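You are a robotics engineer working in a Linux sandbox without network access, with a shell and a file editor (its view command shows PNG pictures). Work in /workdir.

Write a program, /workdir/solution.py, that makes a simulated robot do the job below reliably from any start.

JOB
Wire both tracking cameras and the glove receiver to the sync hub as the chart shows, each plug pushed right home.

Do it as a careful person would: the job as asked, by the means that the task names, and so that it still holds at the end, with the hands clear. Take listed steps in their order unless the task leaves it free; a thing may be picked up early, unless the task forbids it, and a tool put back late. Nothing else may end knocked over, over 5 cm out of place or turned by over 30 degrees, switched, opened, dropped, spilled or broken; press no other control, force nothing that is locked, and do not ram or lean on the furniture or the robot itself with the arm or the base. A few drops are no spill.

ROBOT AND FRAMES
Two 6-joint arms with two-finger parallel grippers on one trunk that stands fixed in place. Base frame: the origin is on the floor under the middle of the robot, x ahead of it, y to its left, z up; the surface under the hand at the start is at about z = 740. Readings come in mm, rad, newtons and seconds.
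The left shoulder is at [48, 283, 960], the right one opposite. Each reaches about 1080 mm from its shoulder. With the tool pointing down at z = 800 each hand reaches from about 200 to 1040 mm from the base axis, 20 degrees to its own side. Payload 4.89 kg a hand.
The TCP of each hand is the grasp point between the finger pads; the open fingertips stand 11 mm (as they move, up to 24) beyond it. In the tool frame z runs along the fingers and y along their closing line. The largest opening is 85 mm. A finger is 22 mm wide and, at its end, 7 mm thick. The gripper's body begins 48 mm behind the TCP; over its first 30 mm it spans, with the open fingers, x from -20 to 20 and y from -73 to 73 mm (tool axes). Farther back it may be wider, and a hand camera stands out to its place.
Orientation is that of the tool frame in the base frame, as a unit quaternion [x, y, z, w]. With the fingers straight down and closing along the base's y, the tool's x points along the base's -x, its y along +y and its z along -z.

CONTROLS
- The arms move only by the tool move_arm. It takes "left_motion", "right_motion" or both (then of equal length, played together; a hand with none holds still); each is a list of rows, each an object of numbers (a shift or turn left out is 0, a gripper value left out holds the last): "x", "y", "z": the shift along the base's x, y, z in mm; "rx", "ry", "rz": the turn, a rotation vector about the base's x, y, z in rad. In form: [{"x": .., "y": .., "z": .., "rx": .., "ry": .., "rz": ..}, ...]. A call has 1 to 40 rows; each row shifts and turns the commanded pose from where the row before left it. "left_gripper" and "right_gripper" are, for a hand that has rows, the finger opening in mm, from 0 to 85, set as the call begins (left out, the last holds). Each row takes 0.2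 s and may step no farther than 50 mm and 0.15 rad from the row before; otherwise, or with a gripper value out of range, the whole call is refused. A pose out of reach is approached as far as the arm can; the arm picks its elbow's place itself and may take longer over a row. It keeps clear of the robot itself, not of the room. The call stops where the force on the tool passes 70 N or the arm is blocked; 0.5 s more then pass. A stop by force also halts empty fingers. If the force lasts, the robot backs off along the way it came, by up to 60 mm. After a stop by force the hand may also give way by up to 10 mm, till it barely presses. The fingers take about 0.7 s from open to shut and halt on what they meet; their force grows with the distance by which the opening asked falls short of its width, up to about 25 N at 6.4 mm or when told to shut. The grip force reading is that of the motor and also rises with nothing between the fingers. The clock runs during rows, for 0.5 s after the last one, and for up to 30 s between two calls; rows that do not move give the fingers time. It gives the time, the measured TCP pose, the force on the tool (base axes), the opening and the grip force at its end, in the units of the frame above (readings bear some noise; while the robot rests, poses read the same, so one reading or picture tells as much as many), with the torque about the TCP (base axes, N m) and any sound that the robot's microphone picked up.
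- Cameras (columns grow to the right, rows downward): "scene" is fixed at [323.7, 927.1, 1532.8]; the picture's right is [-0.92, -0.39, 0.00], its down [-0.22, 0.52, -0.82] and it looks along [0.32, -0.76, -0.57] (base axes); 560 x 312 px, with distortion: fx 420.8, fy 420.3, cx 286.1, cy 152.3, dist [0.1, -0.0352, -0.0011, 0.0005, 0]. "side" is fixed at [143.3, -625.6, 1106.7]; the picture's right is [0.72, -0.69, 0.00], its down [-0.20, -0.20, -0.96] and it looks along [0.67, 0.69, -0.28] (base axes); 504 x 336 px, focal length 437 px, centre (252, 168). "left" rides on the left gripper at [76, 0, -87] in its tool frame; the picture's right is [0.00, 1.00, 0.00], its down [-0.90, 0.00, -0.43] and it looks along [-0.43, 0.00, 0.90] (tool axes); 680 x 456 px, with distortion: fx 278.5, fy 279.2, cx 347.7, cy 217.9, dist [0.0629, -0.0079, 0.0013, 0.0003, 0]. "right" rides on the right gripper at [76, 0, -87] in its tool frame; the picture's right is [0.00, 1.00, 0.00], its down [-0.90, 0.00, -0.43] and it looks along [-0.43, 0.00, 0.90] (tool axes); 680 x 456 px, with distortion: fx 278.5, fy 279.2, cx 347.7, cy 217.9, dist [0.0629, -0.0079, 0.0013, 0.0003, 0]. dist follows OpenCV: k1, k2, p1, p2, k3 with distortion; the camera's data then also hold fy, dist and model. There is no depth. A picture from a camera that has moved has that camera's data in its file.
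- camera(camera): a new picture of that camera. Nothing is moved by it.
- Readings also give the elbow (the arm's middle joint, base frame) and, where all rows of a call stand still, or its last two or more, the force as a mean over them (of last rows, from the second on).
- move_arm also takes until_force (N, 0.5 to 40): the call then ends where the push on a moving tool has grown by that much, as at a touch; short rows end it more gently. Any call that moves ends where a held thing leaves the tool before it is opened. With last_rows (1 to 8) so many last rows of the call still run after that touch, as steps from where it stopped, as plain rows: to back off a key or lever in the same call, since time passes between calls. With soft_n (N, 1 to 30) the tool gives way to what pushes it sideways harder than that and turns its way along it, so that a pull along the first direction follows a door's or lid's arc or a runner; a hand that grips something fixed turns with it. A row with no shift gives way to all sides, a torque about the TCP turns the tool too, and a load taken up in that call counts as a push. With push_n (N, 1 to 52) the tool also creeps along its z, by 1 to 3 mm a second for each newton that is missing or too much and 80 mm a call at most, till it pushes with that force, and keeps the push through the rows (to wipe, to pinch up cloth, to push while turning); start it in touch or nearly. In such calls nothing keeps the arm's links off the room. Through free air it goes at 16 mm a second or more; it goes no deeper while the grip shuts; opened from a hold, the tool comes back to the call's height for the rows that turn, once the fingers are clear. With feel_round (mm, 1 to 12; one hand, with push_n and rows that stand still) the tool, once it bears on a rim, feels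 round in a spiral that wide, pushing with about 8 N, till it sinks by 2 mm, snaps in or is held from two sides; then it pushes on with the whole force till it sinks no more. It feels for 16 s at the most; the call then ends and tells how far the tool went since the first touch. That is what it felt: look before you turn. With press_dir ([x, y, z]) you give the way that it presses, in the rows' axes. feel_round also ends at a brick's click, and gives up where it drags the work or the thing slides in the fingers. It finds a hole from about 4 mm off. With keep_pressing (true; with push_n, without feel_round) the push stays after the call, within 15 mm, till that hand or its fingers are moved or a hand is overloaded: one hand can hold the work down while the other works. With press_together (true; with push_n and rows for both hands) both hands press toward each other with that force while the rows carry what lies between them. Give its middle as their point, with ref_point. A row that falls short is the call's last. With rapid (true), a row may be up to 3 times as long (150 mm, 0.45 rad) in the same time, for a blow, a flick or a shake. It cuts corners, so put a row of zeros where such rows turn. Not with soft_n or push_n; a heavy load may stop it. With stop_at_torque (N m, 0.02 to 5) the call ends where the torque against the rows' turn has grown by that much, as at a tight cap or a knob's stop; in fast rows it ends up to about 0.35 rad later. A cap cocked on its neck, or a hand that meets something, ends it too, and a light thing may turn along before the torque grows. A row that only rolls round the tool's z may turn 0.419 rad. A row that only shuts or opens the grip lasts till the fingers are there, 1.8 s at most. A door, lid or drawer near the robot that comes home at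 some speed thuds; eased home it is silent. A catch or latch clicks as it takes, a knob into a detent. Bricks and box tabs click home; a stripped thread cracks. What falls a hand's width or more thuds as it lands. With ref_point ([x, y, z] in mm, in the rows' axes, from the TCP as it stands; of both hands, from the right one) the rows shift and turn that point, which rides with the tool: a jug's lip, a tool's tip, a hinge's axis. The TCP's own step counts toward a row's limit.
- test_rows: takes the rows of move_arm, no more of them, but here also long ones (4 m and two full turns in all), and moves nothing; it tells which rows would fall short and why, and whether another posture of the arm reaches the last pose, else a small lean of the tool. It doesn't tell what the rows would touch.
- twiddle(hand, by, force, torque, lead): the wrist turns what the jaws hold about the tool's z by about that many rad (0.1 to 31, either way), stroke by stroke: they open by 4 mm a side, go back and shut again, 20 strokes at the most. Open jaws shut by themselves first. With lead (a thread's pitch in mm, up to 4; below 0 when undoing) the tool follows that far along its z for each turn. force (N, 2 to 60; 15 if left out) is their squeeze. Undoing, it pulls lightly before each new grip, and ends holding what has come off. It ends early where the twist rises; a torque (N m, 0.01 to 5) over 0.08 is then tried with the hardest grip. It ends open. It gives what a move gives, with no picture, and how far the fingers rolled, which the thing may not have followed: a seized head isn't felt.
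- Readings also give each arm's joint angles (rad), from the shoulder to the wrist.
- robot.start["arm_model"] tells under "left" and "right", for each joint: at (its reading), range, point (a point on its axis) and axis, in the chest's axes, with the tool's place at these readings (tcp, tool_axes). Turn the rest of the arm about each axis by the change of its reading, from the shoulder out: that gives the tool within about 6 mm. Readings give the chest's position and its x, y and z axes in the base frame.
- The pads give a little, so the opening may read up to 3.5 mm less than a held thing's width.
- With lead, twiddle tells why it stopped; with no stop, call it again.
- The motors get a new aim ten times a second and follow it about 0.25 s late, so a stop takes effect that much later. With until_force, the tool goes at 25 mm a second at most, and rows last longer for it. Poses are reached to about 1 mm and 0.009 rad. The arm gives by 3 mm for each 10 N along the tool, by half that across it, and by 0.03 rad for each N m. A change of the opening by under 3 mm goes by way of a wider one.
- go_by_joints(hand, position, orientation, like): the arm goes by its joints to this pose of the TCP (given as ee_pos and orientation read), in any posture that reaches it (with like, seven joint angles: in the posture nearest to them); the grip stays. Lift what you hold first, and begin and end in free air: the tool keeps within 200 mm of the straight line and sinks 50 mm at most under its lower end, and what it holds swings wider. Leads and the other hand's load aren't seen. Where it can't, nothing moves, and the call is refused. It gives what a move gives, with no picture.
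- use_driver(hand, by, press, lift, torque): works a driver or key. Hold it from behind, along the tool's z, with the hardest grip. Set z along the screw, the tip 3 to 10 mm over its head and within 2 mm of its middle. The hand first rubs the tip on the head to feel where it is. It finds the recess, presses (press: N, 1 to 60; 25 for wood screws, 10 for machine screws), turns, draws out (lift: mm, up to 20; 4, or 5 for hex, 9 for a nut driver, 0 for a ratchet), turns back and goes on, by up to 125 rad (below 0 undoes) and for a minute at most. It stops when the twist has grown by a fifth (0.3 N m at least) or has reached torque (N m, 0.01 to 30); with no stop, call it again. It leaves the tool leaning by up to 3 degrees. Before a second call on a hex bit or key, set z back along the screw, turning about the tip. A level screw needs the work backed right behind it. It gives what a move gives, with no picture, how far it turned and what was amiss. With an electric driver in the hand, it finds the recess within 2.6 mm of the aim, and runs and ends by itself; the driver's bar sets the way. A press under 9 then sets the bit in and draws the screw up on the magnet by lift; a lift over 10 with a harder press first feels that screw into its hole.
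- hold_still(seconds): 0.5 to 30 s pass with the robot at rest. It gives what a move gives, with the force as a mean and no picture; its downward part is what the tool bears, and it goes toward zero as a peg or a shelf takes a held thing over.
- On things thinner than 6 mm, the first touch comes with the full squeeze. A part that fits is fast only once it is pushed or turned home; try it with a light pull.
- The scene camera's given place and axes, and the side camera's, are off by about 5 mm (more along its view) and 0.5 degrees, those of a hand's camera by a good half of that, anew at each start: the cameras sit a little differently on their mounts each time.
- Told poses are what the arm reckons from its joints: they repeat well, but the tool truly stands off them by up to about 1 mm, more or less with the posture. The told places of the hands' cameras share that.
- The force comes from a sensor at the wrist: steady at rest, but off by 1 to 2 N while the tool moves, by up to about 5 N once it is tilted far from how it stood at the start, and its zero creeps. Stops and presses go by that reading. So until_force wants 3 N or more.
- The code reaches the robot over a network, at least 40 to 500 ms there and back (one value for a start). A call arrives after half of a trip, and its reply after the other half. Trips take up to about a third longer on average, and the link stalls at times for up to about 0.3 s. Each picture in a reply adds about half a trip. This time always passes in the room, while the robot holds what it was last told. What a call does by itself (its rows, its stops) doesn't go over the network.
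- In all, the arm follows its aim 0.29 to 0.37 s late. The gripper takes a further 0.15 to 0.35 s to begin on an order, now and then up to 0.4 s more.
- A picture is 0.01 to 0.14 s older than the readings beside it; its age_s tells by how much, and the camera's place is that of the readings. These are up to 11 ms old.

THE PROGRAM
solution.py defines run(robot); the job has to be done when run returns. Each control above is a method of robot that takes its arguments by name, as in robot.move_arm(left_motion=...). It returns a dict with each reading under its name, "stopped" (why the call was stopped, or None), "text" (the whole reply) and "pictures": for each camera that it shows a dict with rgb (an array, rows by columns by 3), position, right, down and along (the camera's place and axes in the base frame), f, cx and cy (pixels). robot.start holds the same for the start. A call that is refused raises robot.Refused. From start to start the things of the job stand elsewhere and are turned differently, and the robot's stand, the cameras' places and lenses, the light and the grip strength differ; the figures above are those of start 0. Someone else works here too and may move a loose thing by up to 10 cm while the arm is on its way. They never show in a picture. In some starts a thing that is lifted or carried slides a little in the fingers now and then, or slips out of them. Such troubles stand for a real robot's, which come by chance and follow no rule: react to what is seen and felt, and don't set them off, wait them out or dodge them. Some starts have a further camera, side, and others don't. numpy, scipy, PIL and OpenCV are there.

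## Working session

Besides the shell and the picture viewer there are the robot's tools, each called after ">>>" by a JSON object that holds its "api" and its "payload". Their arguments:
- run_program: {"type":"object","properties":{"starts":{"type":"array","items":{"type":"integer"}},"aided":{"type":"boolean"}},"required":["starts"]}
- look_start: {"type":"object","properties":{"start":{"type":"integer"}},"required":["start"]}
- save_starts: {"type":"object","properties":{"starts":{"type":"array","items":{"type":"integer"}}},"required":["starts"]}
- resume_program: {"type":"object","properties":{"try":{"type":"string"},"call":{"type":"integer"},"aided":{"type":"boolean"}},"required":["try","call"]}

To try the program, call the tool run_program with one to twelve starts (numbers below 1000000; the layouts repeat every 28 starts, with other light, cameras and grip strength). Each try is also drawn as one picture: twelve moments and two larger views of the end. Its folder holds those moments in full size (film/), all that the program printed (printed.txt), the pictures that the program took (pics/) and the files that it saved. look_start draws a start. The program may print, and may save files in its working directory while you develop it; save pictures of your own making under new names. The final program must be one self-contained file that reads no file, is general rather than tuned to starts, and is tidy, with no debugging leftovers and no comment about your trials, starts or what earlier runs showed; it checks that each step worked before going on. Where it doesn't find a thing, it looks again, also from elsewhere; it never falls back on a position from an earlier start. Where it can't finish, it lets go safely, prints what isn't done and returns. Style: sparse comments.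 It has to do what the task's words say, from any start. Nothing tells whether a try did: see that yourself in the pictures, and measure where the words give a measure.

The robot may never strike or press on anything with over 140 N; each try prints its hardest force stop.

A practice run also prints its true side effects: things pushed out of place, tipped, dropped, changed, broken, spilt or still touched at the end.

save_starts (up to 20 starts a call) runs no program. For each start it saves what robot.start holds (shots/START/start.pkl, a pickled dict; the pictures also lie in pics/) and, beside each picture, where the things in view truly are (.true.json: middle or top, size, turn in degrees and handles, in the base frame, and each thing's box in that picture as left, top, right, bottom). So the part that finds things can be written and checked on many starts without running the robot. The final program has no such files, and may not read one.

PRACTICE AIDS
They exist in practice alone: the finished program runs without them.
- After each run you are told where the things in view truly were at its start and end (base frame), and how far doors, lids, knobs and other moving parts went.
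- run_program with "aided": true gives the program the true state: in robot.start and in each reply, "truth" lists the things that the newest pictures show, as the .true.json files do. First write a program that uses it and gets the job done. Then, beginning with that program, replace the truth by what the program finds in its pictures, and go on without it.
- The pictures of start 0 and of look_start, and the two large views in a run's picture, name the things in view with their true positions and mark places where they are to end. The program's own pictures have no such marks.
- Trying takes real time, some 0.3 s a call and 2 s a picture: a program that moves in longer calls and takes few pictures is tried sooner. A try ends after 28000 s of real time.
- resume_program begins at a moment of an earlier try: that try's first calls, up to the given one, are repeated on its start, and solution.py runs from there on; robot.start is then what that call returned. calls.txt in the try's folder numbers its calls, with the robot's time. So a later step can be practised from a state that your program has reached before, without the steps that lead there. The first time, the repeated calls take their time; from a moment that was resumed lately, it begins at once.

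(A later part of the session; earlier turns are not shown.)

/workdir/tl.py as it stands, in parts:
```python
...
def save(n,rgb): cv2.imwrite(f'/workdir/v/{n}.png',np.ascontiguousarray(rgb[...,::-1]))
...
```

>>> {"api": "run_program", "payload": {"starts": [28013,28014,28016,28017,28019,28021,28023,500001,123456,999999,31415,700022]}}

```text
start 28013: the program ran to its end; ended at 879 s after 515 calls; force stops 0; side effects: none; picture: runs/015_start28013/film.png
truly, at the start (base frame, mm): blue data lead middle [798.0, 415.0, 743.0]; blue plug middle [909.0, 396.0, 747.0], turned -119.0 degrees; blue plug middle [883.0, 351.0, 747.0], turned -119.0 degrees; yellow sync lead middle [710.0, 252.0, 743.0]; yellow plug middle [819.0, 268.0, 747.0], turned -95.0 degrees; yellow plug middle [814.0, 216.0, 747.0], turned -95.0 degrees; red power lead middle [728.0, 153.0, 743.0]; red plug middle [836.0, 142.0, 747.0], turned -110.0 degrees; red plug middle [818.0, 93.0, 747.0], turned -110.0 degrees; blue data lead middle [725.0, -11.0, 743.0]; blue plug middle [831.0, 21.0, 747.0], turned -87.0 degrees; blue plug middle [834.0, -31.0, 747.0], turned -87.0 degrees; yellow sync lead middle [689.0, -82.0, 743.0]; yellow plug middle [798.0, -70.0, 747.0], turned -97.0 degrees; yellow plug middle [792.0, -122.0, 747.0], turned -97.0 degrees; red power lead middle [729.0, -221.0, 743.0]
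truly, at the end (base frame, mm): blue data lead middle [783.0, 206.0, 757.0]; blue plug middle [885.0, 281.0, 770.0], turned -90.0 degrees; blue plug middle [885.0, 143.0, 770.0], turned -90.0 degrees; yellow sync lead middle [783.0, 176.0, 755.0]; yellow plug middle [885.0, 245.0, 770.0], turned -90.0 degrees; yellow plug middle [885.0, 107.0, 770.0], turned -90.0 degrees; red power lead middle [783.0, 139.0, 755.0]; red plug middle [883.0, 209.0, 770.0], turned -90.0 degrees; red plug middle [883.0, 71.0, 770.0], turned -90.0 degrees; blue data lead middle [787.0, -52.0, 756.0]; blue plug middle [885.0, 35.0, 770.0], turned -90.0 degrees; blue plug middle [885.0, -139.0, 770.0], turned -90.0 degrees; yellow sync lead middle [787.0, -86.0, 755.0]; yellow plug middle [885.0, -1.0, 770.0], turned -90.0 degrees; yellow plug middle [885.0, -175.0, 770.0], turned -90.0 degrees; red power lead middle [787.0, -124.0, 756.0]
All seven leads are plugged in.

start 28014: the program ran to its end; ended at 948 s after 535 calls; force stops 0; side effects: none; picture: runs/015_start28014/film.png
truly, at the start (base frame, mm): blue data lead middle [713.0, 341.0, 743.0]; blue plug middle [822.0, 327.0, 747.0], turned -111.0 degrees; blue plug middle [803.0, 279.0, 747.0], turned -111.0 degrees; yellow sync lead middle [752.0, 172.0, 743.0]; yellow plug middle [862.0, 161.0, 747.0], turned -110.0 degrees; yellow plug middle [845.0, 112.0, 747.0], turned -110.0 degrees; red power lead middle [717.0, 29.0, 743.0]; red plug middle [820.0, 64.0, 747.0], turned -85.0 degrees; red plug middle [824.0, 12.0, 747.0], turned -85.0 degrees; blue data lead middle [726.0, -64.0, 743.0]; blue plug middle [830.0, -27.0, 747.0], turned -84.0 degrees; blue plug middle [835.0, -79.0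, 747.0], turned -84.0 degrees; yellow sync lead middle [727.0, -141.0, 743.0]; yellow plug middle [842.0, -130.0, 747.0], turned -99.0 degrees; yellow plug middle [823.0, -182.0, 747.0], turned -92.0 degrees; red power lead middle [636.0, -165.0, 744.0]
truly, at the end (base frame, mm): blue data lead middle [783.0, 161.0, 757.0]; blue plug middle [885.0, 231.0, 770.0], turned -90.0 degrees; blue plug middle [885.0, 93.0, 770.0], turned -90.0 degrees; yellow sync lead middle [783.0, 127.0, 755.0]; yellow plug middle [886.0, 195.0, 770.0], turned -90.0 degrees; yellow plug middle [885.0, 57.0, 770.0], turned -90.0 degrees; red power lead middle [783.0, 90.0, 757.0]; red plug middle [883.0, 159.0, 770.0], turned -90.0 degrees; red plug middle [883.0, 21.0, 770.0], turned -90.0 degrees; blue data lead middle [787.0, -101.0, 758.0]; blue plug middle [885.0, -15.0, 770.0], turned -90.0 degrees; blue plug middle [885.0, -189.0, 770.0], turned -90.0 degrees; yellow sync lead middle [788.0, -146.0, 756.0]; yellow plug middle [886.0, -51.0, 770.0], turned -90.0 degrees; yellow plug middle [886.0, -225.0, 770.0], turned -90.0 degrees; red power lead middle [788.0, -165.0, 757.0]
All seven leads are plugged in.

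start 28016: the program ran to its end; ended at 1001 s after 557 calls; force stops 0; side effects: none; picture: runs/015_start28016/film.png
truly, at the start (base frame, mm): blue data lead middle [606.0, 242.0, 743.0]; blue plug middle [701.0, 299.0, 747.0], turned -73.0 degrees; blue plug middle [716.0, 249.0, 747.0], turned -73.0 degrees; yellow sync lead middle [735.0, 186.0, 743.0]; yellow plug middle [843.0, 211.0, 747.0], turned -91.0 degrees; yellow plug middle [842.0, 159.0, 747.0], turned -91.0 degrees; red power lead middle [650.0, 87.0, 743.0]; red plug middle [750.0, 128.0, 747.0], turned -82.0 degrees; red plug middle [757.0, 76.0, 747.0], turned -82.0 degrees; blue data lead middle [656.0, -25.0, 743.0]; blue plug middle [760.0, 13.0, 747.0], turned -84.0 degrees; blue plug middle [765.0, -39.0, 747.0], turned -84.0 degrees; yellow sync lead middle [715.0, -98.0, 743.0]; yellow plug middle [826.0, -91.0, 747.0], turned -100.0 degrees; yellow plug middle [817.0, -142.0, 747.0], turned -100.0 degrees; red power lead middle [736.0, -224.0, 743.0]
truly, at the end (base frame, mm): blue data lead middle [783.0, 211.0, 758.0]; blue plug middle [885.0, 281.0, 770.0], turned -90.0 degrees; blue plug middle [885.0, 143.0, 770.0], turned -90.0 degrees; yellow sync lead middle [783.0, 177.0, 755.0]; yellow plug middle [885.0, 245.0, 770.0], turned -90.0 degrees; yellow plug middle [885.0, 107.0, 770.0], turned -90.0 degrees; red power lead middle [783.0, 140.0, 756.0]; red plug middle [883.0, 209.0, 770.0], turned -90.0 degrees; red plug middle [883.0, 71.0, 770.0], turned -90.0 degrees; blue data lead middle [787.0, -53.0, 759.0]; blue plug middle [885.0, 35.0, 770.0], turned -90.0 degrees; blue plug middle [885.0, -139.0, 770.0], turned -90.0 degrees; yellow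 sync lead middle [788.0, -96.0, 756.0]; yellow plug middle [885.0, -1.0, 770.0], turned -90.0 degrees; yellow plug middle [885.0, -175.0, 770.0], turned -90.0 degrees; red power lead middle [788.0, -115.0, 757.0]
Looking again: a cable runs between the fingers.
All seven leads are plugged in.

start 28017: the program ran to its end; ended at 862 s after 478 calls; force stops 0; side effects: none; picture: runs/015_start28017/film.png
truly, at the start (base frame, mm): blue data lead middle [772.0, 343.0, 743.0]; blue plug middle [875.0, 381.0, 747.0], turned -83.0 degrees; blue plug middle [881.0, 329.0, 747.0], turned -83.0 degrees; yellow sync lead middle [727.0, 200.0, 743.0]; yellow plug middle [834.0, 227.0, 747.0], turned -90.0 degrees; yellow plug middle [834.0, 175.0, 747.0], turned -90.0 degrees; red power lead middle [690.0, 85.0, 743.0]; red plug middle [796.0, 109.0, 747.0], turned -91.0 degrees; red plug middle [795.0, 57.0, 747.0], turned -91.0 degrees; blue data lead middle [757.0, 25.0, 743.0]; blue plug middle [868.0, 38.0, 747.0], turned -102.0 degrees; blue plug middle [857.0, -12.0, 747.0], turned -102.0 degrees; yellow sync lead middle [761.0, -89.0, 743.0]; yellow plug middle [867.0, -59.0, 747.0], turned -88.0 degrees; yellow plug middle [869.0, -111.0, 747.0], turned -88.0 degrees; red power lead middle [710.0, -226.0, 743.0]
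truly, at the end (base frame, mm): blue data lead middle [783.0, 211.0, 758.0]; blue plug middle [885.0, 281.0, 770.0], turned -90.0 degrees; blue plug middle [885.0, 143.0, 770.0], turned -90.0 degrees; yellow sync lead middle [783.0, 176.0, 755.0]; yellow plug middle [885.0, 245.0, 770.0], turned -90.0 degrees; yellow plug middle [885.0, 107.0, 770.0], turned -90.0 degrees; red power lead middle [783.0, 142.0, 757.0]; red plug middle [883.0, 209.0, 770.0], turned -90.0 degrees; red plug middle [883.0, 71.0, 770.0], turned -90.0 degrees; blue data lead middle [787.0, -57.0, 756.0]; blue plug middle [885.0, 35.0, 770.0], turned -90.0 degrees; blue plug middle [885.0, -139.0, 770.0], turned -90.0 degrees; yellow sync lead middle [787.0, -88.0, 755.0]; yellow plug middle [886.0, -1.0, 770.0], turned -90.0 degrees; yellow plug middle [885.0, -175.0, 770.0], turned -90.0 degrees; red power lead middle [787.0, -123.0, 756.0]
Looking again: a cable runs between the fingers.
Looking again: a cable runs between the fingers.
All seven leads are plugged in.

start 28019: the program ran to its end; ended at 1070 s after 565 calls; force stops 0; side effects: none; picture: runs/015_start28019/film.png
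truly, at the start (base frame, mm): blue data lead middle [677.0, 306.0, 743.0]; blue plug middle [766.0, 371.0, 747.0], turned -67.0 degrees; blue plug middle [786.0, 323.0, 747.0], turned -67.0 degrees; yellow sync lead middle [623.0, 171.0, 743.0]; yellow plug middle [732.0, 191.0, 747.0], turned -93.0 degrees; yellow plug middle [729.0, 139.0, 747.0], turned -93.0 degrees; red power lead middle [774.0, 302.0, 750.0]; red plug middle [876.0, 275.0, 747.0], turned -117.0 degrees; red plug middle [853.0, 229.0, 747.0], turned -117.0 degrees; blue data lead middle [755.0, 0.0, 743.0]; blue plug middle [839.0, 72.0, 747.0], turned -63.0 degrees; blue plug middle [862.0, 25.0, 747.0], turned -63.0 degrees; yellow sync lead middle [626.0, 7.0, 743.0]; yellow plug middle [733.0, 36.0, 747.0], turned -89.0 degrees; yellow plug middle [734.0, -16.0, 747.0], turned -89.0 degrees; red power lead middle [654.0, -118.0, 743.0]
truly, at the end (base frame, mm): blue data lead middle [783.0, 259.0, 756.0]; blue plug middle [885.0, 331.0, 770.0], turned -90.0 degrees; blue plug middle [885.0, 193.0, 770.0], turned -90.0 degrees; yellow sync lead middle [783.0, 227.0, 758.0]; yellow plug middle [885.0, 295.0, 770.0], turned -90.0 degrees; yellow plug middle [886.0, 157.0, 770.0], turned -90.0 degrees; red power lead middle [783.0, 194.0, 757.0]; red plug middle [883.0, 259.0, 770.0], turned -90.0 degrees; red plug middle [883.0, 121.0, 770.0], turned -90.0 degrees; blue data lead middle [787.0, -2.0, 755.0]; blue plug middle [885.0, 85.0, 770.0], turned -90.0 degrees; blue plug middle [885.0, -89.0, 770.0], turned -90.0 degrees; yellow sync lead middle [787.0, -38.0, 756.0]; yellow plug middle [885.0, 49.0, 770.0], turned -90.0 degrees; yellow plug middle [885.0, -125.0, 770.0], turned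 -90.0 degrees; red power lead middle [787.0, -74.0, 756.0]
All seven leads are plugged in.

start 28021: the program ran to its end; ended at 912 s after 516 calls; force stops 0; side effects: none; picture: runs/015_start28021/film.png
truly, at the start (base frame, mm): blue data lead middle [808.0, 378.0, 743.0]; blue plug middle [918.0, 369.0, 747.0], turned -108.0 degrees; blue plug middle [901.0, 320.0, 747.0], turned -108.0 degrees; yellow sync lead middle [707.0, 162.0, 744.0]; yellow plug middle [801.0, 219.0, 747.0], turned -76.0 degrees; yellow plug middle [817.0, 167.0, 748.0], turned -72.0 degrees; red power lead middle [766.0, 124.0, 743.0]; red plug middle [873.0, 109.0, 747.0], turned -112.0 degrees; red plug middle [853.0, 60.0, 747.0], turned -112.0 degrees; blue data lead middle [660.0, -36.0, 743.0]; blue plug middle [761.0, 9.0, 747.0], turned -79.0 degrees; blue plug middle [770.0, -42.0, 747.0], turned -79.0 degrees; yellow sync lead middle [759.0, -81.0, 743.0]; yellow plug middle [861.0, -40.0, 747.0], turned -82.0 degrees; yellow plug middle [869.0, -91.0, 747.0], turned -82.0 degrees; red power lead middle [629.0, -168.0, 743.0]
truly, at the end (base frame, mm): blue data lead middle [783.0, 211.0, 758.0]; blue plug middle [885.0, 281.0, 770.0], turned -90.0 degrees; blue plug middle [885.0, 143.0, 770.0], turned -90.0 degrees; yellow sync lead middle [783.0, 176.0, 755.0]; yellow plug middle [885.0, 245.0, 770.0], turned -90.0 degrees; yellow plug middle [886.0, 107.0, 770.0], turned -90.0 degrees; red power lead middle [783.0, 140.0, 756.0]; red plug middle [883.0, 209.0, 770.0], turned -90.0 degrees; red plug middle [883.0, 71.0, 770.0], turned -90.0 degrees; blue data lead middle [787.0, -52.0, 757.0]; blue plug middle [885.0, 35.0, 770.0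], turned -90.0 degrees; blue plug middle [885.0, -139.0, 770.0], turned -90.0 degrees; yellow sync lead middle [787.0, -89.0, 756.0]; yellow plug middle [885.0, -1.0, 770.0], turned -90.0 degrees; yellow plug middle [885.0, -175.0, 770.0], turned -90.0 degrees; red power lead middle [787.0, -123.0, 755.0]
All seven leads are plugged in.

start 28023: the program ran to its end; ended at 918 s after 484 calls; force stops 0; side effects: none; picture: runs/015_start28023/film.png
truly, at the start (base frame, mm): blue data lead middle [726.0, 302.0, 743.0]; blue plug middle [836.0, 302.0, 747.0], turned -104.0 degrees; blue plug middle [824.0, 252.0, 747.0], turned -104.0 degrees; yellow sync lead middle [636.0, 155.0, 743.0]; yellow plug middle [747.0, 165.0, 747.0], turned -99.0 degrees; yellow plug middle [739.0, 113.0, 747.0], turned -99.0 degrees; red power lead middle [769.0, 106.0, 745.0]; red plug middle [874.0, 77.0, 747.0], turned -123.0 degrees; red plug middle [846.0, 34.0, 747.0], turned -123.0 degrees; blue data lead middle [721.0, -11.0, 743.0]; blue plug middle [828.0, -38.0, 747.0], turned -118.0 degrees; blue plug middle [804.0, -84.0, 747.0], turned -118.0 degrees; yellow sync lead middle [746.0, -144.0, 743.0]; yellow plug middle [856.0, -135.0, 747.0], turned -99.0 degrees; yellow plug middle [848.0, -186.0, 747.0], turned -99.0 degrees; red power lead middle [681.0, -220.0, 743.0]
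truly, at the end (base frame, mm): blue data lead middle [783.0, 161.0, 757.0]; blue plug middle [885.0, 231.0, 770.0], turned -90.0 degrees; blue plug middle [885.0, 93.0, 770.0], turned -90.0 degrees; yellow sync lead middle [783.0, 127.0, 755.0]; yellow plug middle [885.0, 195.0, 770.0], turned -90.0 degrees; yellow plug middle [886.0, 57.0, 770.0], turned -90.0 degrees; red power lead middle [783.0, 86.0, 757.0]; red plug middle [883.0, 159.0, 770.0], turned -90.0 degrees; red plug middle [883.0, 21.0, 770.0], turned -90.0 degrees; blue data lead middle [787.0, -102.0, 757.0]; blue plug middle [885.0, -15.0, 770.0], turned -90.0 degrees; blue plug middle [885.0, -189.0, 770.0], turned -90.0 degrees; yellow sync lead middle [787.0, -138.0, 755.0]; yellow plug middle [885.0, -51.0, 770.0], turned -90.0 degrees; yellow plug middle [885.0, -225.0, 770.0], turned -90.0 degrees; red power lead middle [787.0, -174.0, 755.0]
Looking again: a cable runs between the fingers.
All seven leads are plugged in.

start 500001: the program ran to its end; ended at 1076 s after 496 calls; force stops 0; side effects: none; picture: runs/015_start500001/film.png
truly, at the start (base frame, mm): blue data lead middle [733.0, 415.0, 743.0]; blue plug middle [841.0, 398.0, 747.0], turned -112.0 degrees; blue plug middle [822.0, 350.0, 747.0], turned -112.0 degrees; yellow sync lead middle [746.0, 254.0, 743.0]; yellow plug middle [856.0, 259.0, 747.0], turned -101.0 degrees; yellow plug middle [846.0, 208.0, 747.0], turned -101.0 degrees; red power lead middle [721.0, 138.0, 743.0]; red plug middle [826.0, 162.0, 747.0], turned -91.0 degrees; red plug middle [826.0, 110.0, 747.0], turned -92.0 degrees; blue data lead middle [666.0, 54.0, 744.0]; blue plug middle [770.0, 100.0, 747.0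], turned -82.0 degrees; blue plug middle [774.0, 27.0, 748.0], turned -86.0 degrees; yellow sync lead middle [708.0, -15.0, 744.0]; yellow plug middle [817.0, -25.0, 747.0], turned -109.0 degrees; yellow plug middle [803.0, -75.0, 747.0], turned -110.0 degrees; red power lead middle [765.0, -60.0, 743.0]
truly, at the end (base frame, mm): blue data lead middle [783.0, 261.0, 757.0]; blue plug middle [885.0, 331.0, 770.0], turned -90.0 degrees; blue plug middle [885.0, 193.0, 770.0], turned -90.0 degrees; yellow sync lead middle [783.0, 226.0, 755.0]; yellow plug middle [885.0, 295.0, 770.0], turned -90.0 degrees; yellow plug middle [885.0, 157.0, 770.0], turned -90.0 degrees; red power lead middle [783.0, 190.0, 756.0]; red plug middle [883.0, 259.0, 770.0], turned -90.0 degrees; red plug middle [883.0, 121.0, 770.0], turned -90.0 degrees; blue data lead middle [787.0, -2.0, 758.0]; blue plug middle [885.0, 85.0, 770.0], turned -90.0 degrees; blue plug middle [885.0, -89.0, 770.0], turned -90.0 degrees; yellow sync lead middle [788.0, -46.0, 756.0]; yellow plug middle [885.0, 49.0, 770.0], turned -90.0 degrees; yellow plug middle [885.0, -125.0, 770.0], turned -90.0 degrees; red power lead middle [788.0, -65.0, 755.0]
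All seven leads are plugged in.

start 123456: the program ran to its end; ended at 1052 s after 606 calls; force stops 0; side effects: none; picture: runs/015_start123456/film.png
truly, at the start (base frame, mm): blue data lead middle [575.0, 241.0, 740.0]; blue plug middle [684.0, 255.0, 747.0], turned -96.0 degrees; blue plug middle [678.0, 203.0, 748.0], turned -96.0 degrees; yellow sync lead middle [674.0, 202.0, 743.0]; yellow plug middle [778.0, 214.0, 747.0], turned -116.0 degrees; yellow plug middle [755.0, 167.0, 747.0], turned -116.0 degrees; red power lead middle [746.0, 98.0, 743.0]; red plug middle [841.0, 150.0, 747.0], turned -75.0 degrees; red plug middle [854.0, 99.0, 747.0], turned -75.0 degrees; blue data lead middle [695.0, -38.0, 743.0]; blue plug middle [788.0, 20.0, 747.0], turned -72.0 degrees; blue plug middle [805.0, -29.0, 747.0], turned -72.0 degrees; yellow sync lead middle [733.0, -106.0, 743.0]; yellow plug middle [839.0, -75.0, 747.0], turned -87.0 degrees; yellow plug middle [841.0, -127.0, 747.0], turned -87.0 degrees; red power lead middle [700.0, -188.0, 743.0]
truly, at the end (base frame, mm): blue data lead middle [783.0, 210.0, 757.0]; blue plug middle [885.0, 281.0, 770.0], turned -90.0 degrees; blue plug middle [885.0, 143.0, 770.0], turned -90.0 degrees; yellow sync lead middle [792.0, 161.0, 755.0]; yellow plug middle [885.0, 245.0, 770.0], turned -90.0 degrees; yellow plug middle [885.0, 107.0, 770.0], turned -90.0 degrees; red power lead middle [783.0, 140.0, 754.0]; red plug middle [883.0, 209.0, 770.0], turned -90.0 degrees; red plug middle [883.0, 71.0, 770.0], turned -90.0 degrees; blue data lead middle [787.0, -52.0, 757.0]; blue plug middle [885.0, 35.0, 770.0], turned -90.0 degrees; blue plug middle [885.0, -139.0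, 770.0], turned -90.0 degrees; yellow sync lead middle [789.0, -95.0, 756.0]; yellow plug middle [885.0, -1.0, 770.0], turned -90.0 degrees; yellow plug middle [886.0, -175.0, 770.0], turned -90.0 degrees; red power lead middle [787.0, -114.0, 757.0]
Looking again: a cable runs between the fingers.
Looking again: the lead was held back.
All seven leads are plugged in.

start 999999: the program ran to its end; ended at 1201 s after 622 calls; force stops 0; side effects: none; picture: runs/015_start999999/film.png
truly, at the start (base frame, mm): blue data lead middle [715.0, 335.0, 743.0]; blue plug middle [818.0, 375.0, 747.0], turned -82.0 degrees; blue plug middle [824.0, 324.0, 747.0], turned -82.0 degrees; yellow sync lead middle [697.0, 240.0, 743.0]; yellow plug middle [807.0, 232.0, 747.0], turned -108.0 degrees; yellow plug middle [791.0, 182.0, 747.0], turned -108.0 degrees; red power lead middle [744.0, 58.0, 743.0]; red plug middle [832.0, 122.0, 747.0], turned -69.0 degrees; red plug middle [849.0, 76.0, 747.0], turned -66.0 degrees; blue data lead middle [731.0, -1.0, 744.0]; blue plug middle [839.0, -14.0, 747.0], turned -107.0 degrees; blue plug middle [832.0, -35.0, 747.0], turned -96.0 degrees; yellow sync lead middle [692.0, -70.0, 743.0]; yellow plug middle [803.0, -71.0, 747.0], turned -104.0 degrees; yellow plug middle [790.0, -121.0, 747.0], turned -104.0 degrees; red power lead middle [772.0, -273.0, 743.0]
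truly, at the end (base frame, mm): blue data lead middle [783.0, 211.0, 757.0]; blue plug middle [885.0, 281.0, 770.0], turned -90.0 degrees; blue plug middle [885.0, 143.0, 770.0], turned -90.0 degrees; yellow sync lead middle [783.0, 175.0, 754.0]; yellow plug middle [885.0, 245.0, 769.0], turned -90.0 degrees; yellow plug middle [885.0, 107.0, 770.0], turned -90.0 degrees; red power lead middle [783.0, 140.0, 756.0]; red plug middle [883.0, 209.0, 770.0], turned -90.0 degrees; red plug middle [883.0, 71.0, 770.0], turned -90.0 degrees; blue data lead middle [787.0, -53.0, 756.0]; blue plug middle [885.0, 35.0, 770.0], turned -90.0 degrees; blue plug middle [885.0, -139.0, 770.0], turned -90.0 degrees; yellow sync lead middle [788.0, -88.0, 755.0]; yellow plug middle [885.0, -1.0, 770.0], turned -90.0 degrees; yellow plug middle [885.0, -175.0, 770.0], turned -90.0 degrees; red power lead middle [787.0, -124.0, 757.0]
All seven leads are plugged in.

start 31415: the program ran to its end; ended at 856 s after 493 calls; force stops 0; side effects: none; picture: runs/015_start31415/film.png
truly, at the start (base frame, mm): blue data lead middle [650.0, 244.0, 743.0]; blue plug middle [759.0, 227.0, 747.0], turned -113.0 degrees; blue plug middle [739.0, 179.0, 747.0], turned -113.0 degrees; yellow sync lead middle [732.0, 133.0, 745.0]; yellow plug middle [835.0, 179.0, 747.0], turned -89.0 degrees; yellow plug middle [836.0, 127.0, 747.0], turned -89.0 degrees; red power lead middle [742.0, 109.0, 743.0]; red plug middle [845.0, 78.0, 747.0], turned -121.0 degrees; red plug middle [819.0, 33.0, 747.0], turned -121.0 degrees; blue data lead middle [759.0, -81.0, 743.0]; blue plug middle [851.0, -21.0, 747.0], turned -71.0 degrees; blue plug middle [868.0, -70.0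, 747.0], turned -71.0 degrees; yellow sync lead middle [717.0, -175.0, 744.0]; yellow plug middle [813.0, -126.0, 747.0], turned -75.0 degrees; yellow plug middle [829.0, -174.0, 747.0], turned -82.0 degrees; red power lead middle [703.0, -235.0, 744.0]
truly, at the end (base frame, mm): blue data lead middle [783.0, 111.0, 757.0]; blue plug middle [885.0, 181.0, 770.0], turned -90.0 degrees; blue plug middle [885.0, 43.0, 770.0], turned -90.0 degrees; yellow sync lead middle [784.0, 67.0, 758.0]; yellow plug middle [885.0, 145.0, 770.0], turned -90.0 degrees; yellow plug middle [885.0, 7.0, 770.0], turned -90.0 degrees; red power lead middle [783.0, 39.0, 754.0]; red plug middle [883.0, 109.0, 770.0], turned -90.0 degrees; red plug middle [883.0, -29.0, 769.0], turned -90.0 degrees; blue data lead middle [792.0, -167.0, 757.0]; blue plug middle [885.0, -65.0, 770.0], turned -90.0 degrees; blue plug middle [885.0, -239.0, 770.0], turned -90.0 degrees; yellow sync lead middle [787.0, -183.0, 756.0]; yellow plug middle [885.0, -101.0, 770.0], turned -90.0 degrees; yellow plug middle [885.0, -275.0, 770.0], turned -90.0 degrees; red power lead middle [787.0, -225.0, 756.0]
All seven leads are plugged in.

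start 700022: the program ran to its end; ended at 1082 s after 611 calls; force stops 0; side effects: none; picture: runs/015_start700022/film.png
truly, at the start (base frame, mm): blue data lead middle [817.0, 357.0, 743.0]; blue plug middle [924.0, 378.0, 747.0], turned -92.0 degrees; blue plug middle [922.0, 326.0, 747.0], turned -92.0 degrees; yellow sync lead middle [671.0, 244.0, 743.0]; yellow plug middle [781.0, 237.0, 747.0], turned -107.0 degrees; yellow plug middle [766.0, 187.0, 747.0], turned -107.0 degrees; red power lead middle [757.0, 67.0, 743.0]; red plug middle [844.0, 135.0, 747.0], turned -65.0 degrees; red plug middle [862.0, 86.0, 747.0], turned -66.0 degrees; blue data lead middle [710.0, -25.0, 757.0]; blue plug middle [817.0, -37.0, 748.0], turned 178.0 degrees; blue plug middle [809.0, -54.0, 747.0], turned -28.0 degrees; yellow sync lead middle [700.0, -155.0, 743.0]; yellow plug middle [786.0, -85.0, 747.0], turned -65.0 degrees; yellow plug middle [808.0, -132.0, 747.0], turned -65.0 degrees; red power lead middle [642.0, -183.0, 744.0]
truly, at the end (base frame, mm): blue data lead middle [783.0, 211.0, 757.0]; blue plug middle [885.0, 281.0, 770.0], turned -90.0 degrees; blue plug middle [885.0, 143.0, 770.0], turned -90.0 degrees; yellow sync lead middle [783.0, 176.0, 755.0]; yellow plug middle [885.0, 245.0, 770.0], turned -90.0 degrees; yellow plug middle [885.0, 107.0, 770.0], turned -90.0 degrees; red power lead middle [783.0, 140.0, 756.0]; red plug middle [883.0, 209.0, 770.0], turned -90.0 degrees; red plug middle [883.0, 71.0, 770.0], turned -90.0 degrees; blue data lead middle [788.0, -55.0, 758.0]; blue plug middle [885.0, 35.0, 770.0], turned -90.0 degrees; blue plug middle [885.0, -139.0, 770.0], turned -90.0 degrees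; yellow sync lead middle [788.0, -86.0, 754.0]; yellow plug middle [885.0, -1.0, 770.0], turned -90.0 degrees; yellow plug middle [885.0, -175.0, 770.0], turned -90.0 degrees; red power lead middle [787.0, -124.0, 756.0]
All seven leads are plugged in.
```

```bash
cd /workdir; cmp solution.py final.py && echo same; wc solution.py; ls -d runs/015_start*; ls runs/015_start28013 runs/015_start28013/film; ls runs/015_start28013/pics | tail -12
```

```text
same
 1628 10603 82352 solution.py
runs/015_start123456
runs/015_start28013
runs/015_start28014
runs/015_start28016
runs/015_start28017
runs/015_start28019
runs/015_start28021
runs/015_start28023
runs/015_start31415
runs/015_start500001
runs/015_start700022
runs/015_start999999
runs/015_start28013:
calls.txt
film
film.png
pics
printed.txt
solution.py

runs/015_start28013/film:
00_0s.png
01_26s.png
02_57s.png
03_107s.png
04_144s.png
05_194s.png
06_252s.png
07_316s.png
08_406s.png
09_573s.png
10_707s.png
11_879s.png
554_left.json
554_left.png
555_right.json
555_right.png
557_left.json
557_left.png
558_right.json
558_right.png
560_left.json
560_left.png
561_right.json
561_right.png
```

```bash
cd /workdir; for d in runs/015_start*; do echo "== $d"; tail -4 $d/printed.txt; grep -ci "thud" $d/calls.txt; done; head -5 runs/015_start28013/calls.txt
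```

```text
== runs/015_start123456
Looking again: a cable runs between the fingers.
Looking again: the lead was held back.
All seven leads are plugged in.
0
== runs/015_start28013
All seven leads are plugged in.
0
== runs/015_start28014
All seven leads are plugged in.
0
== runs/015_start28016
Looking again: a cable runs between the fingers.
All seven leads are plugged in.
0
== runs/015_start28017
Looking again: a cable runs between the fingers.
Looking again: a cable runs between the fingers.
All seven leads are plugged in.
0
== runs/015_start28019
All seven leads are plugged in.
0
== runs/015_start28021
All seven leads are plugged in.
0
== runs/015_start28023
Looking again: a cable runs between the fingers.
All seven leads are plugged in.
0
== runs/015_start31415
All seven leads are plugged in.
0
== runs/015_start500001
All seven leads are plugged in.
0
== runs/015_start700022
All seven leads are plugged in.
0
== runs/015_start999999
All seven leads are plugged in.
0
1 2.1 s move_arm
2 2.2 s camera
3 2.4 s camera
4 4.2 s move_arm
5 4.2 s camera
```

View /workdir/runs/015_start28013/film.png

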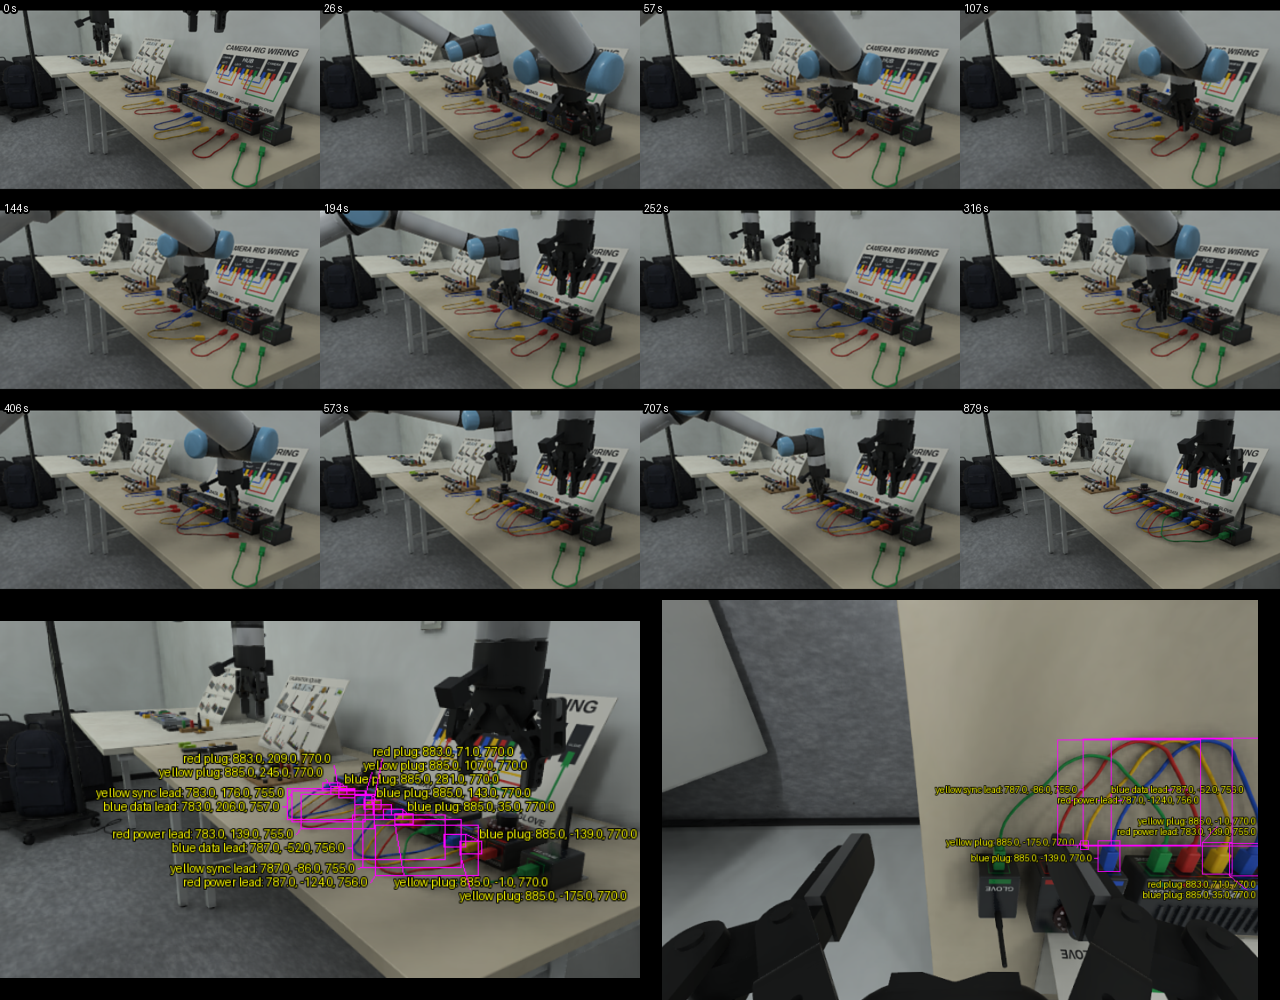

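```bash
cd /workdir; cat > /tmp/g.py <<'E'
import glob,sys
from PIL import Image, ImageDraw
d='runs/015_start28013'
fs=sorted(glob.glob(d+'/pics/*.png'),key=lambda f:int(f.split('/')[-1].split('_')[0]))[-6:]
W=Image.new('RGB',(680*3,456*2))
for i,f in enumerate(fs):
    im=Image.open(f).convert('RGB'); ImageDraw.Draw(im).text((5,5),f.split('/')[-1],fill=(255,255,0))
    W.paste(im,(680*(i//2),456*(i%2)))
W.save('/tmp/last6.png')
E
python3 /tmp/g.py
```

```text
(no output)
```

View /tmp/last6.png

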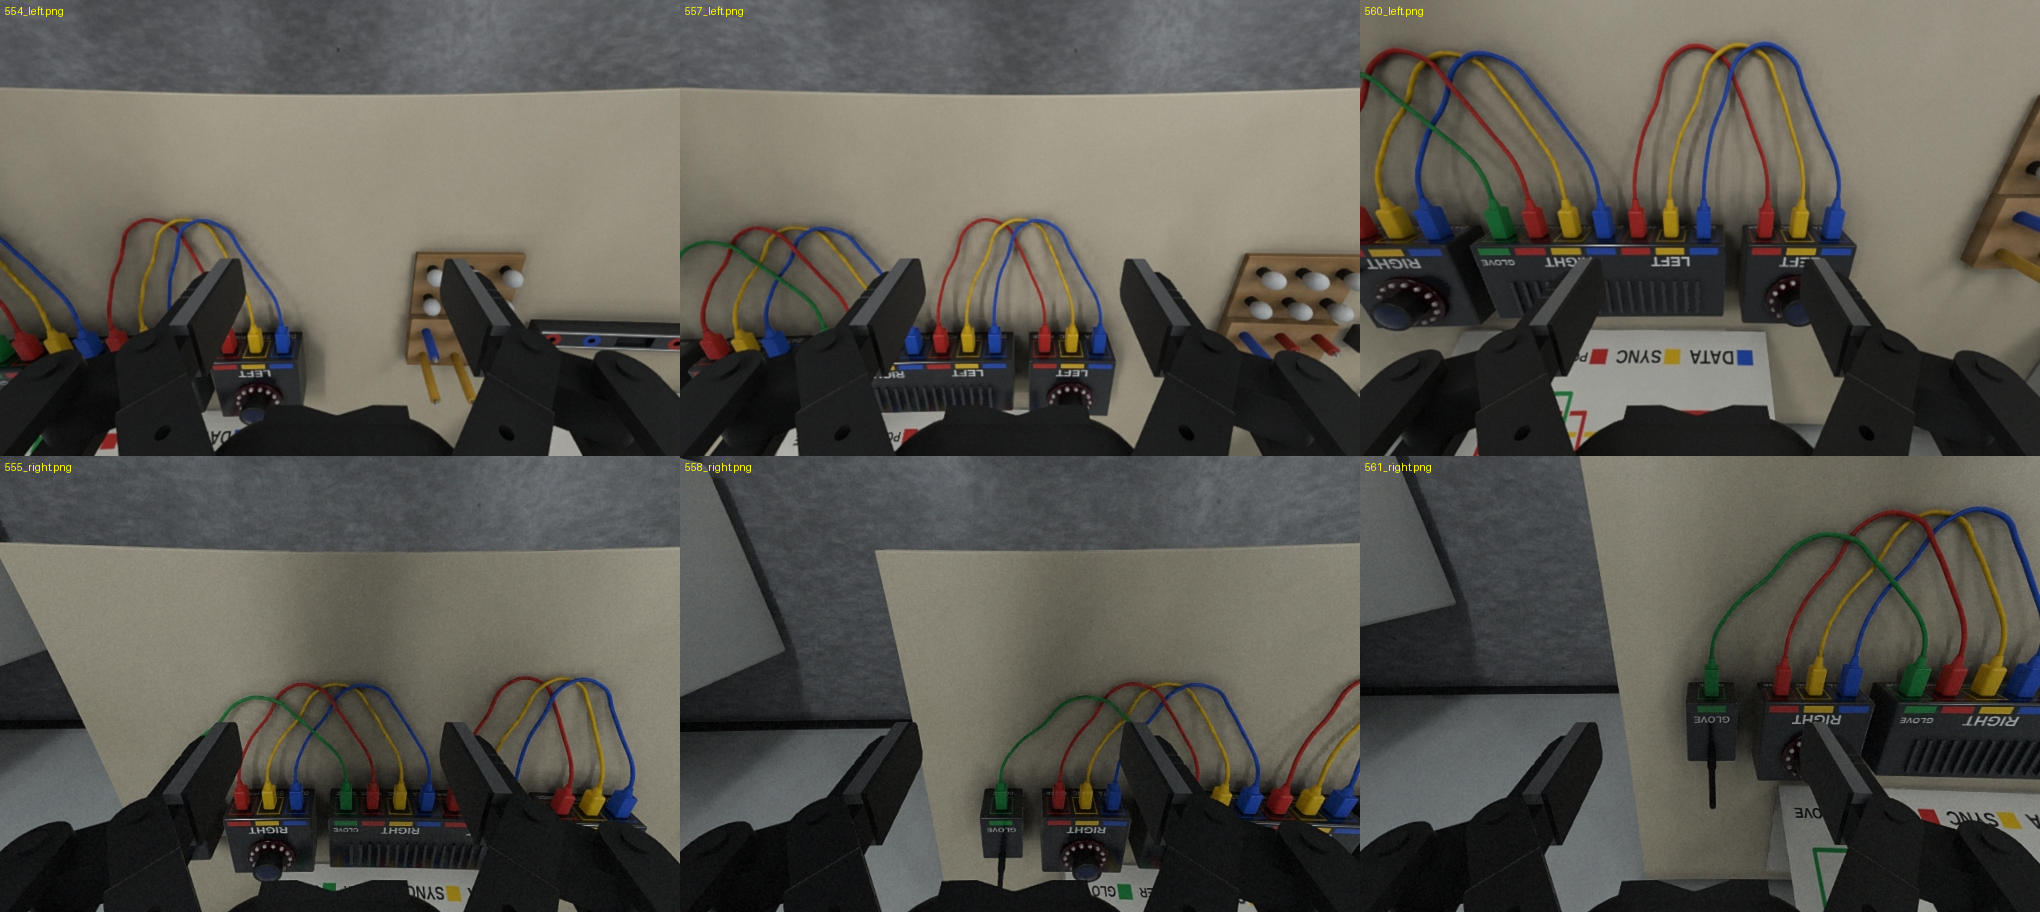

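```bash
cd /workdir; cat > /tmp/g.py <<'E'
import glob,sys
from PIL import Image, ImageDraw
ds=sorted(glob.glob('runs/015_start*'))
for k in range(2):
    W=Image.new('RGB',(2*(500+580),3*330))
    for i,d in enumerate(ds[6*k:6*k+6]):
        key=lambda f:int(f.split('/')[-1].split('_')[0])
        r=Image.open(sorted(glob.glob(d+'/pics/*_right.png'),key=key)[-1]).convert('RGB').crop((180,0,680,330))
        l=Image.open(sorted(glob.glob(d+'/pics/*_left.png'),key=key)[-1]).convert('RGB').crop((0,0,576,330))
        ImageDraw.Draw(r).text((5,5),d,fill=(255,255,0))
        x=(i%2)*1080;y=(i//2)*330
        W.paste(r,(x,y));W.paste(l,(x+500,y))
    W.save(f'/tmp/end{k}.png')
E
python3 /tmp/g.py; for d in runs/015_start*; do cmp $d/solution.py solution.py; done; echo checked
```

```text
checked
```

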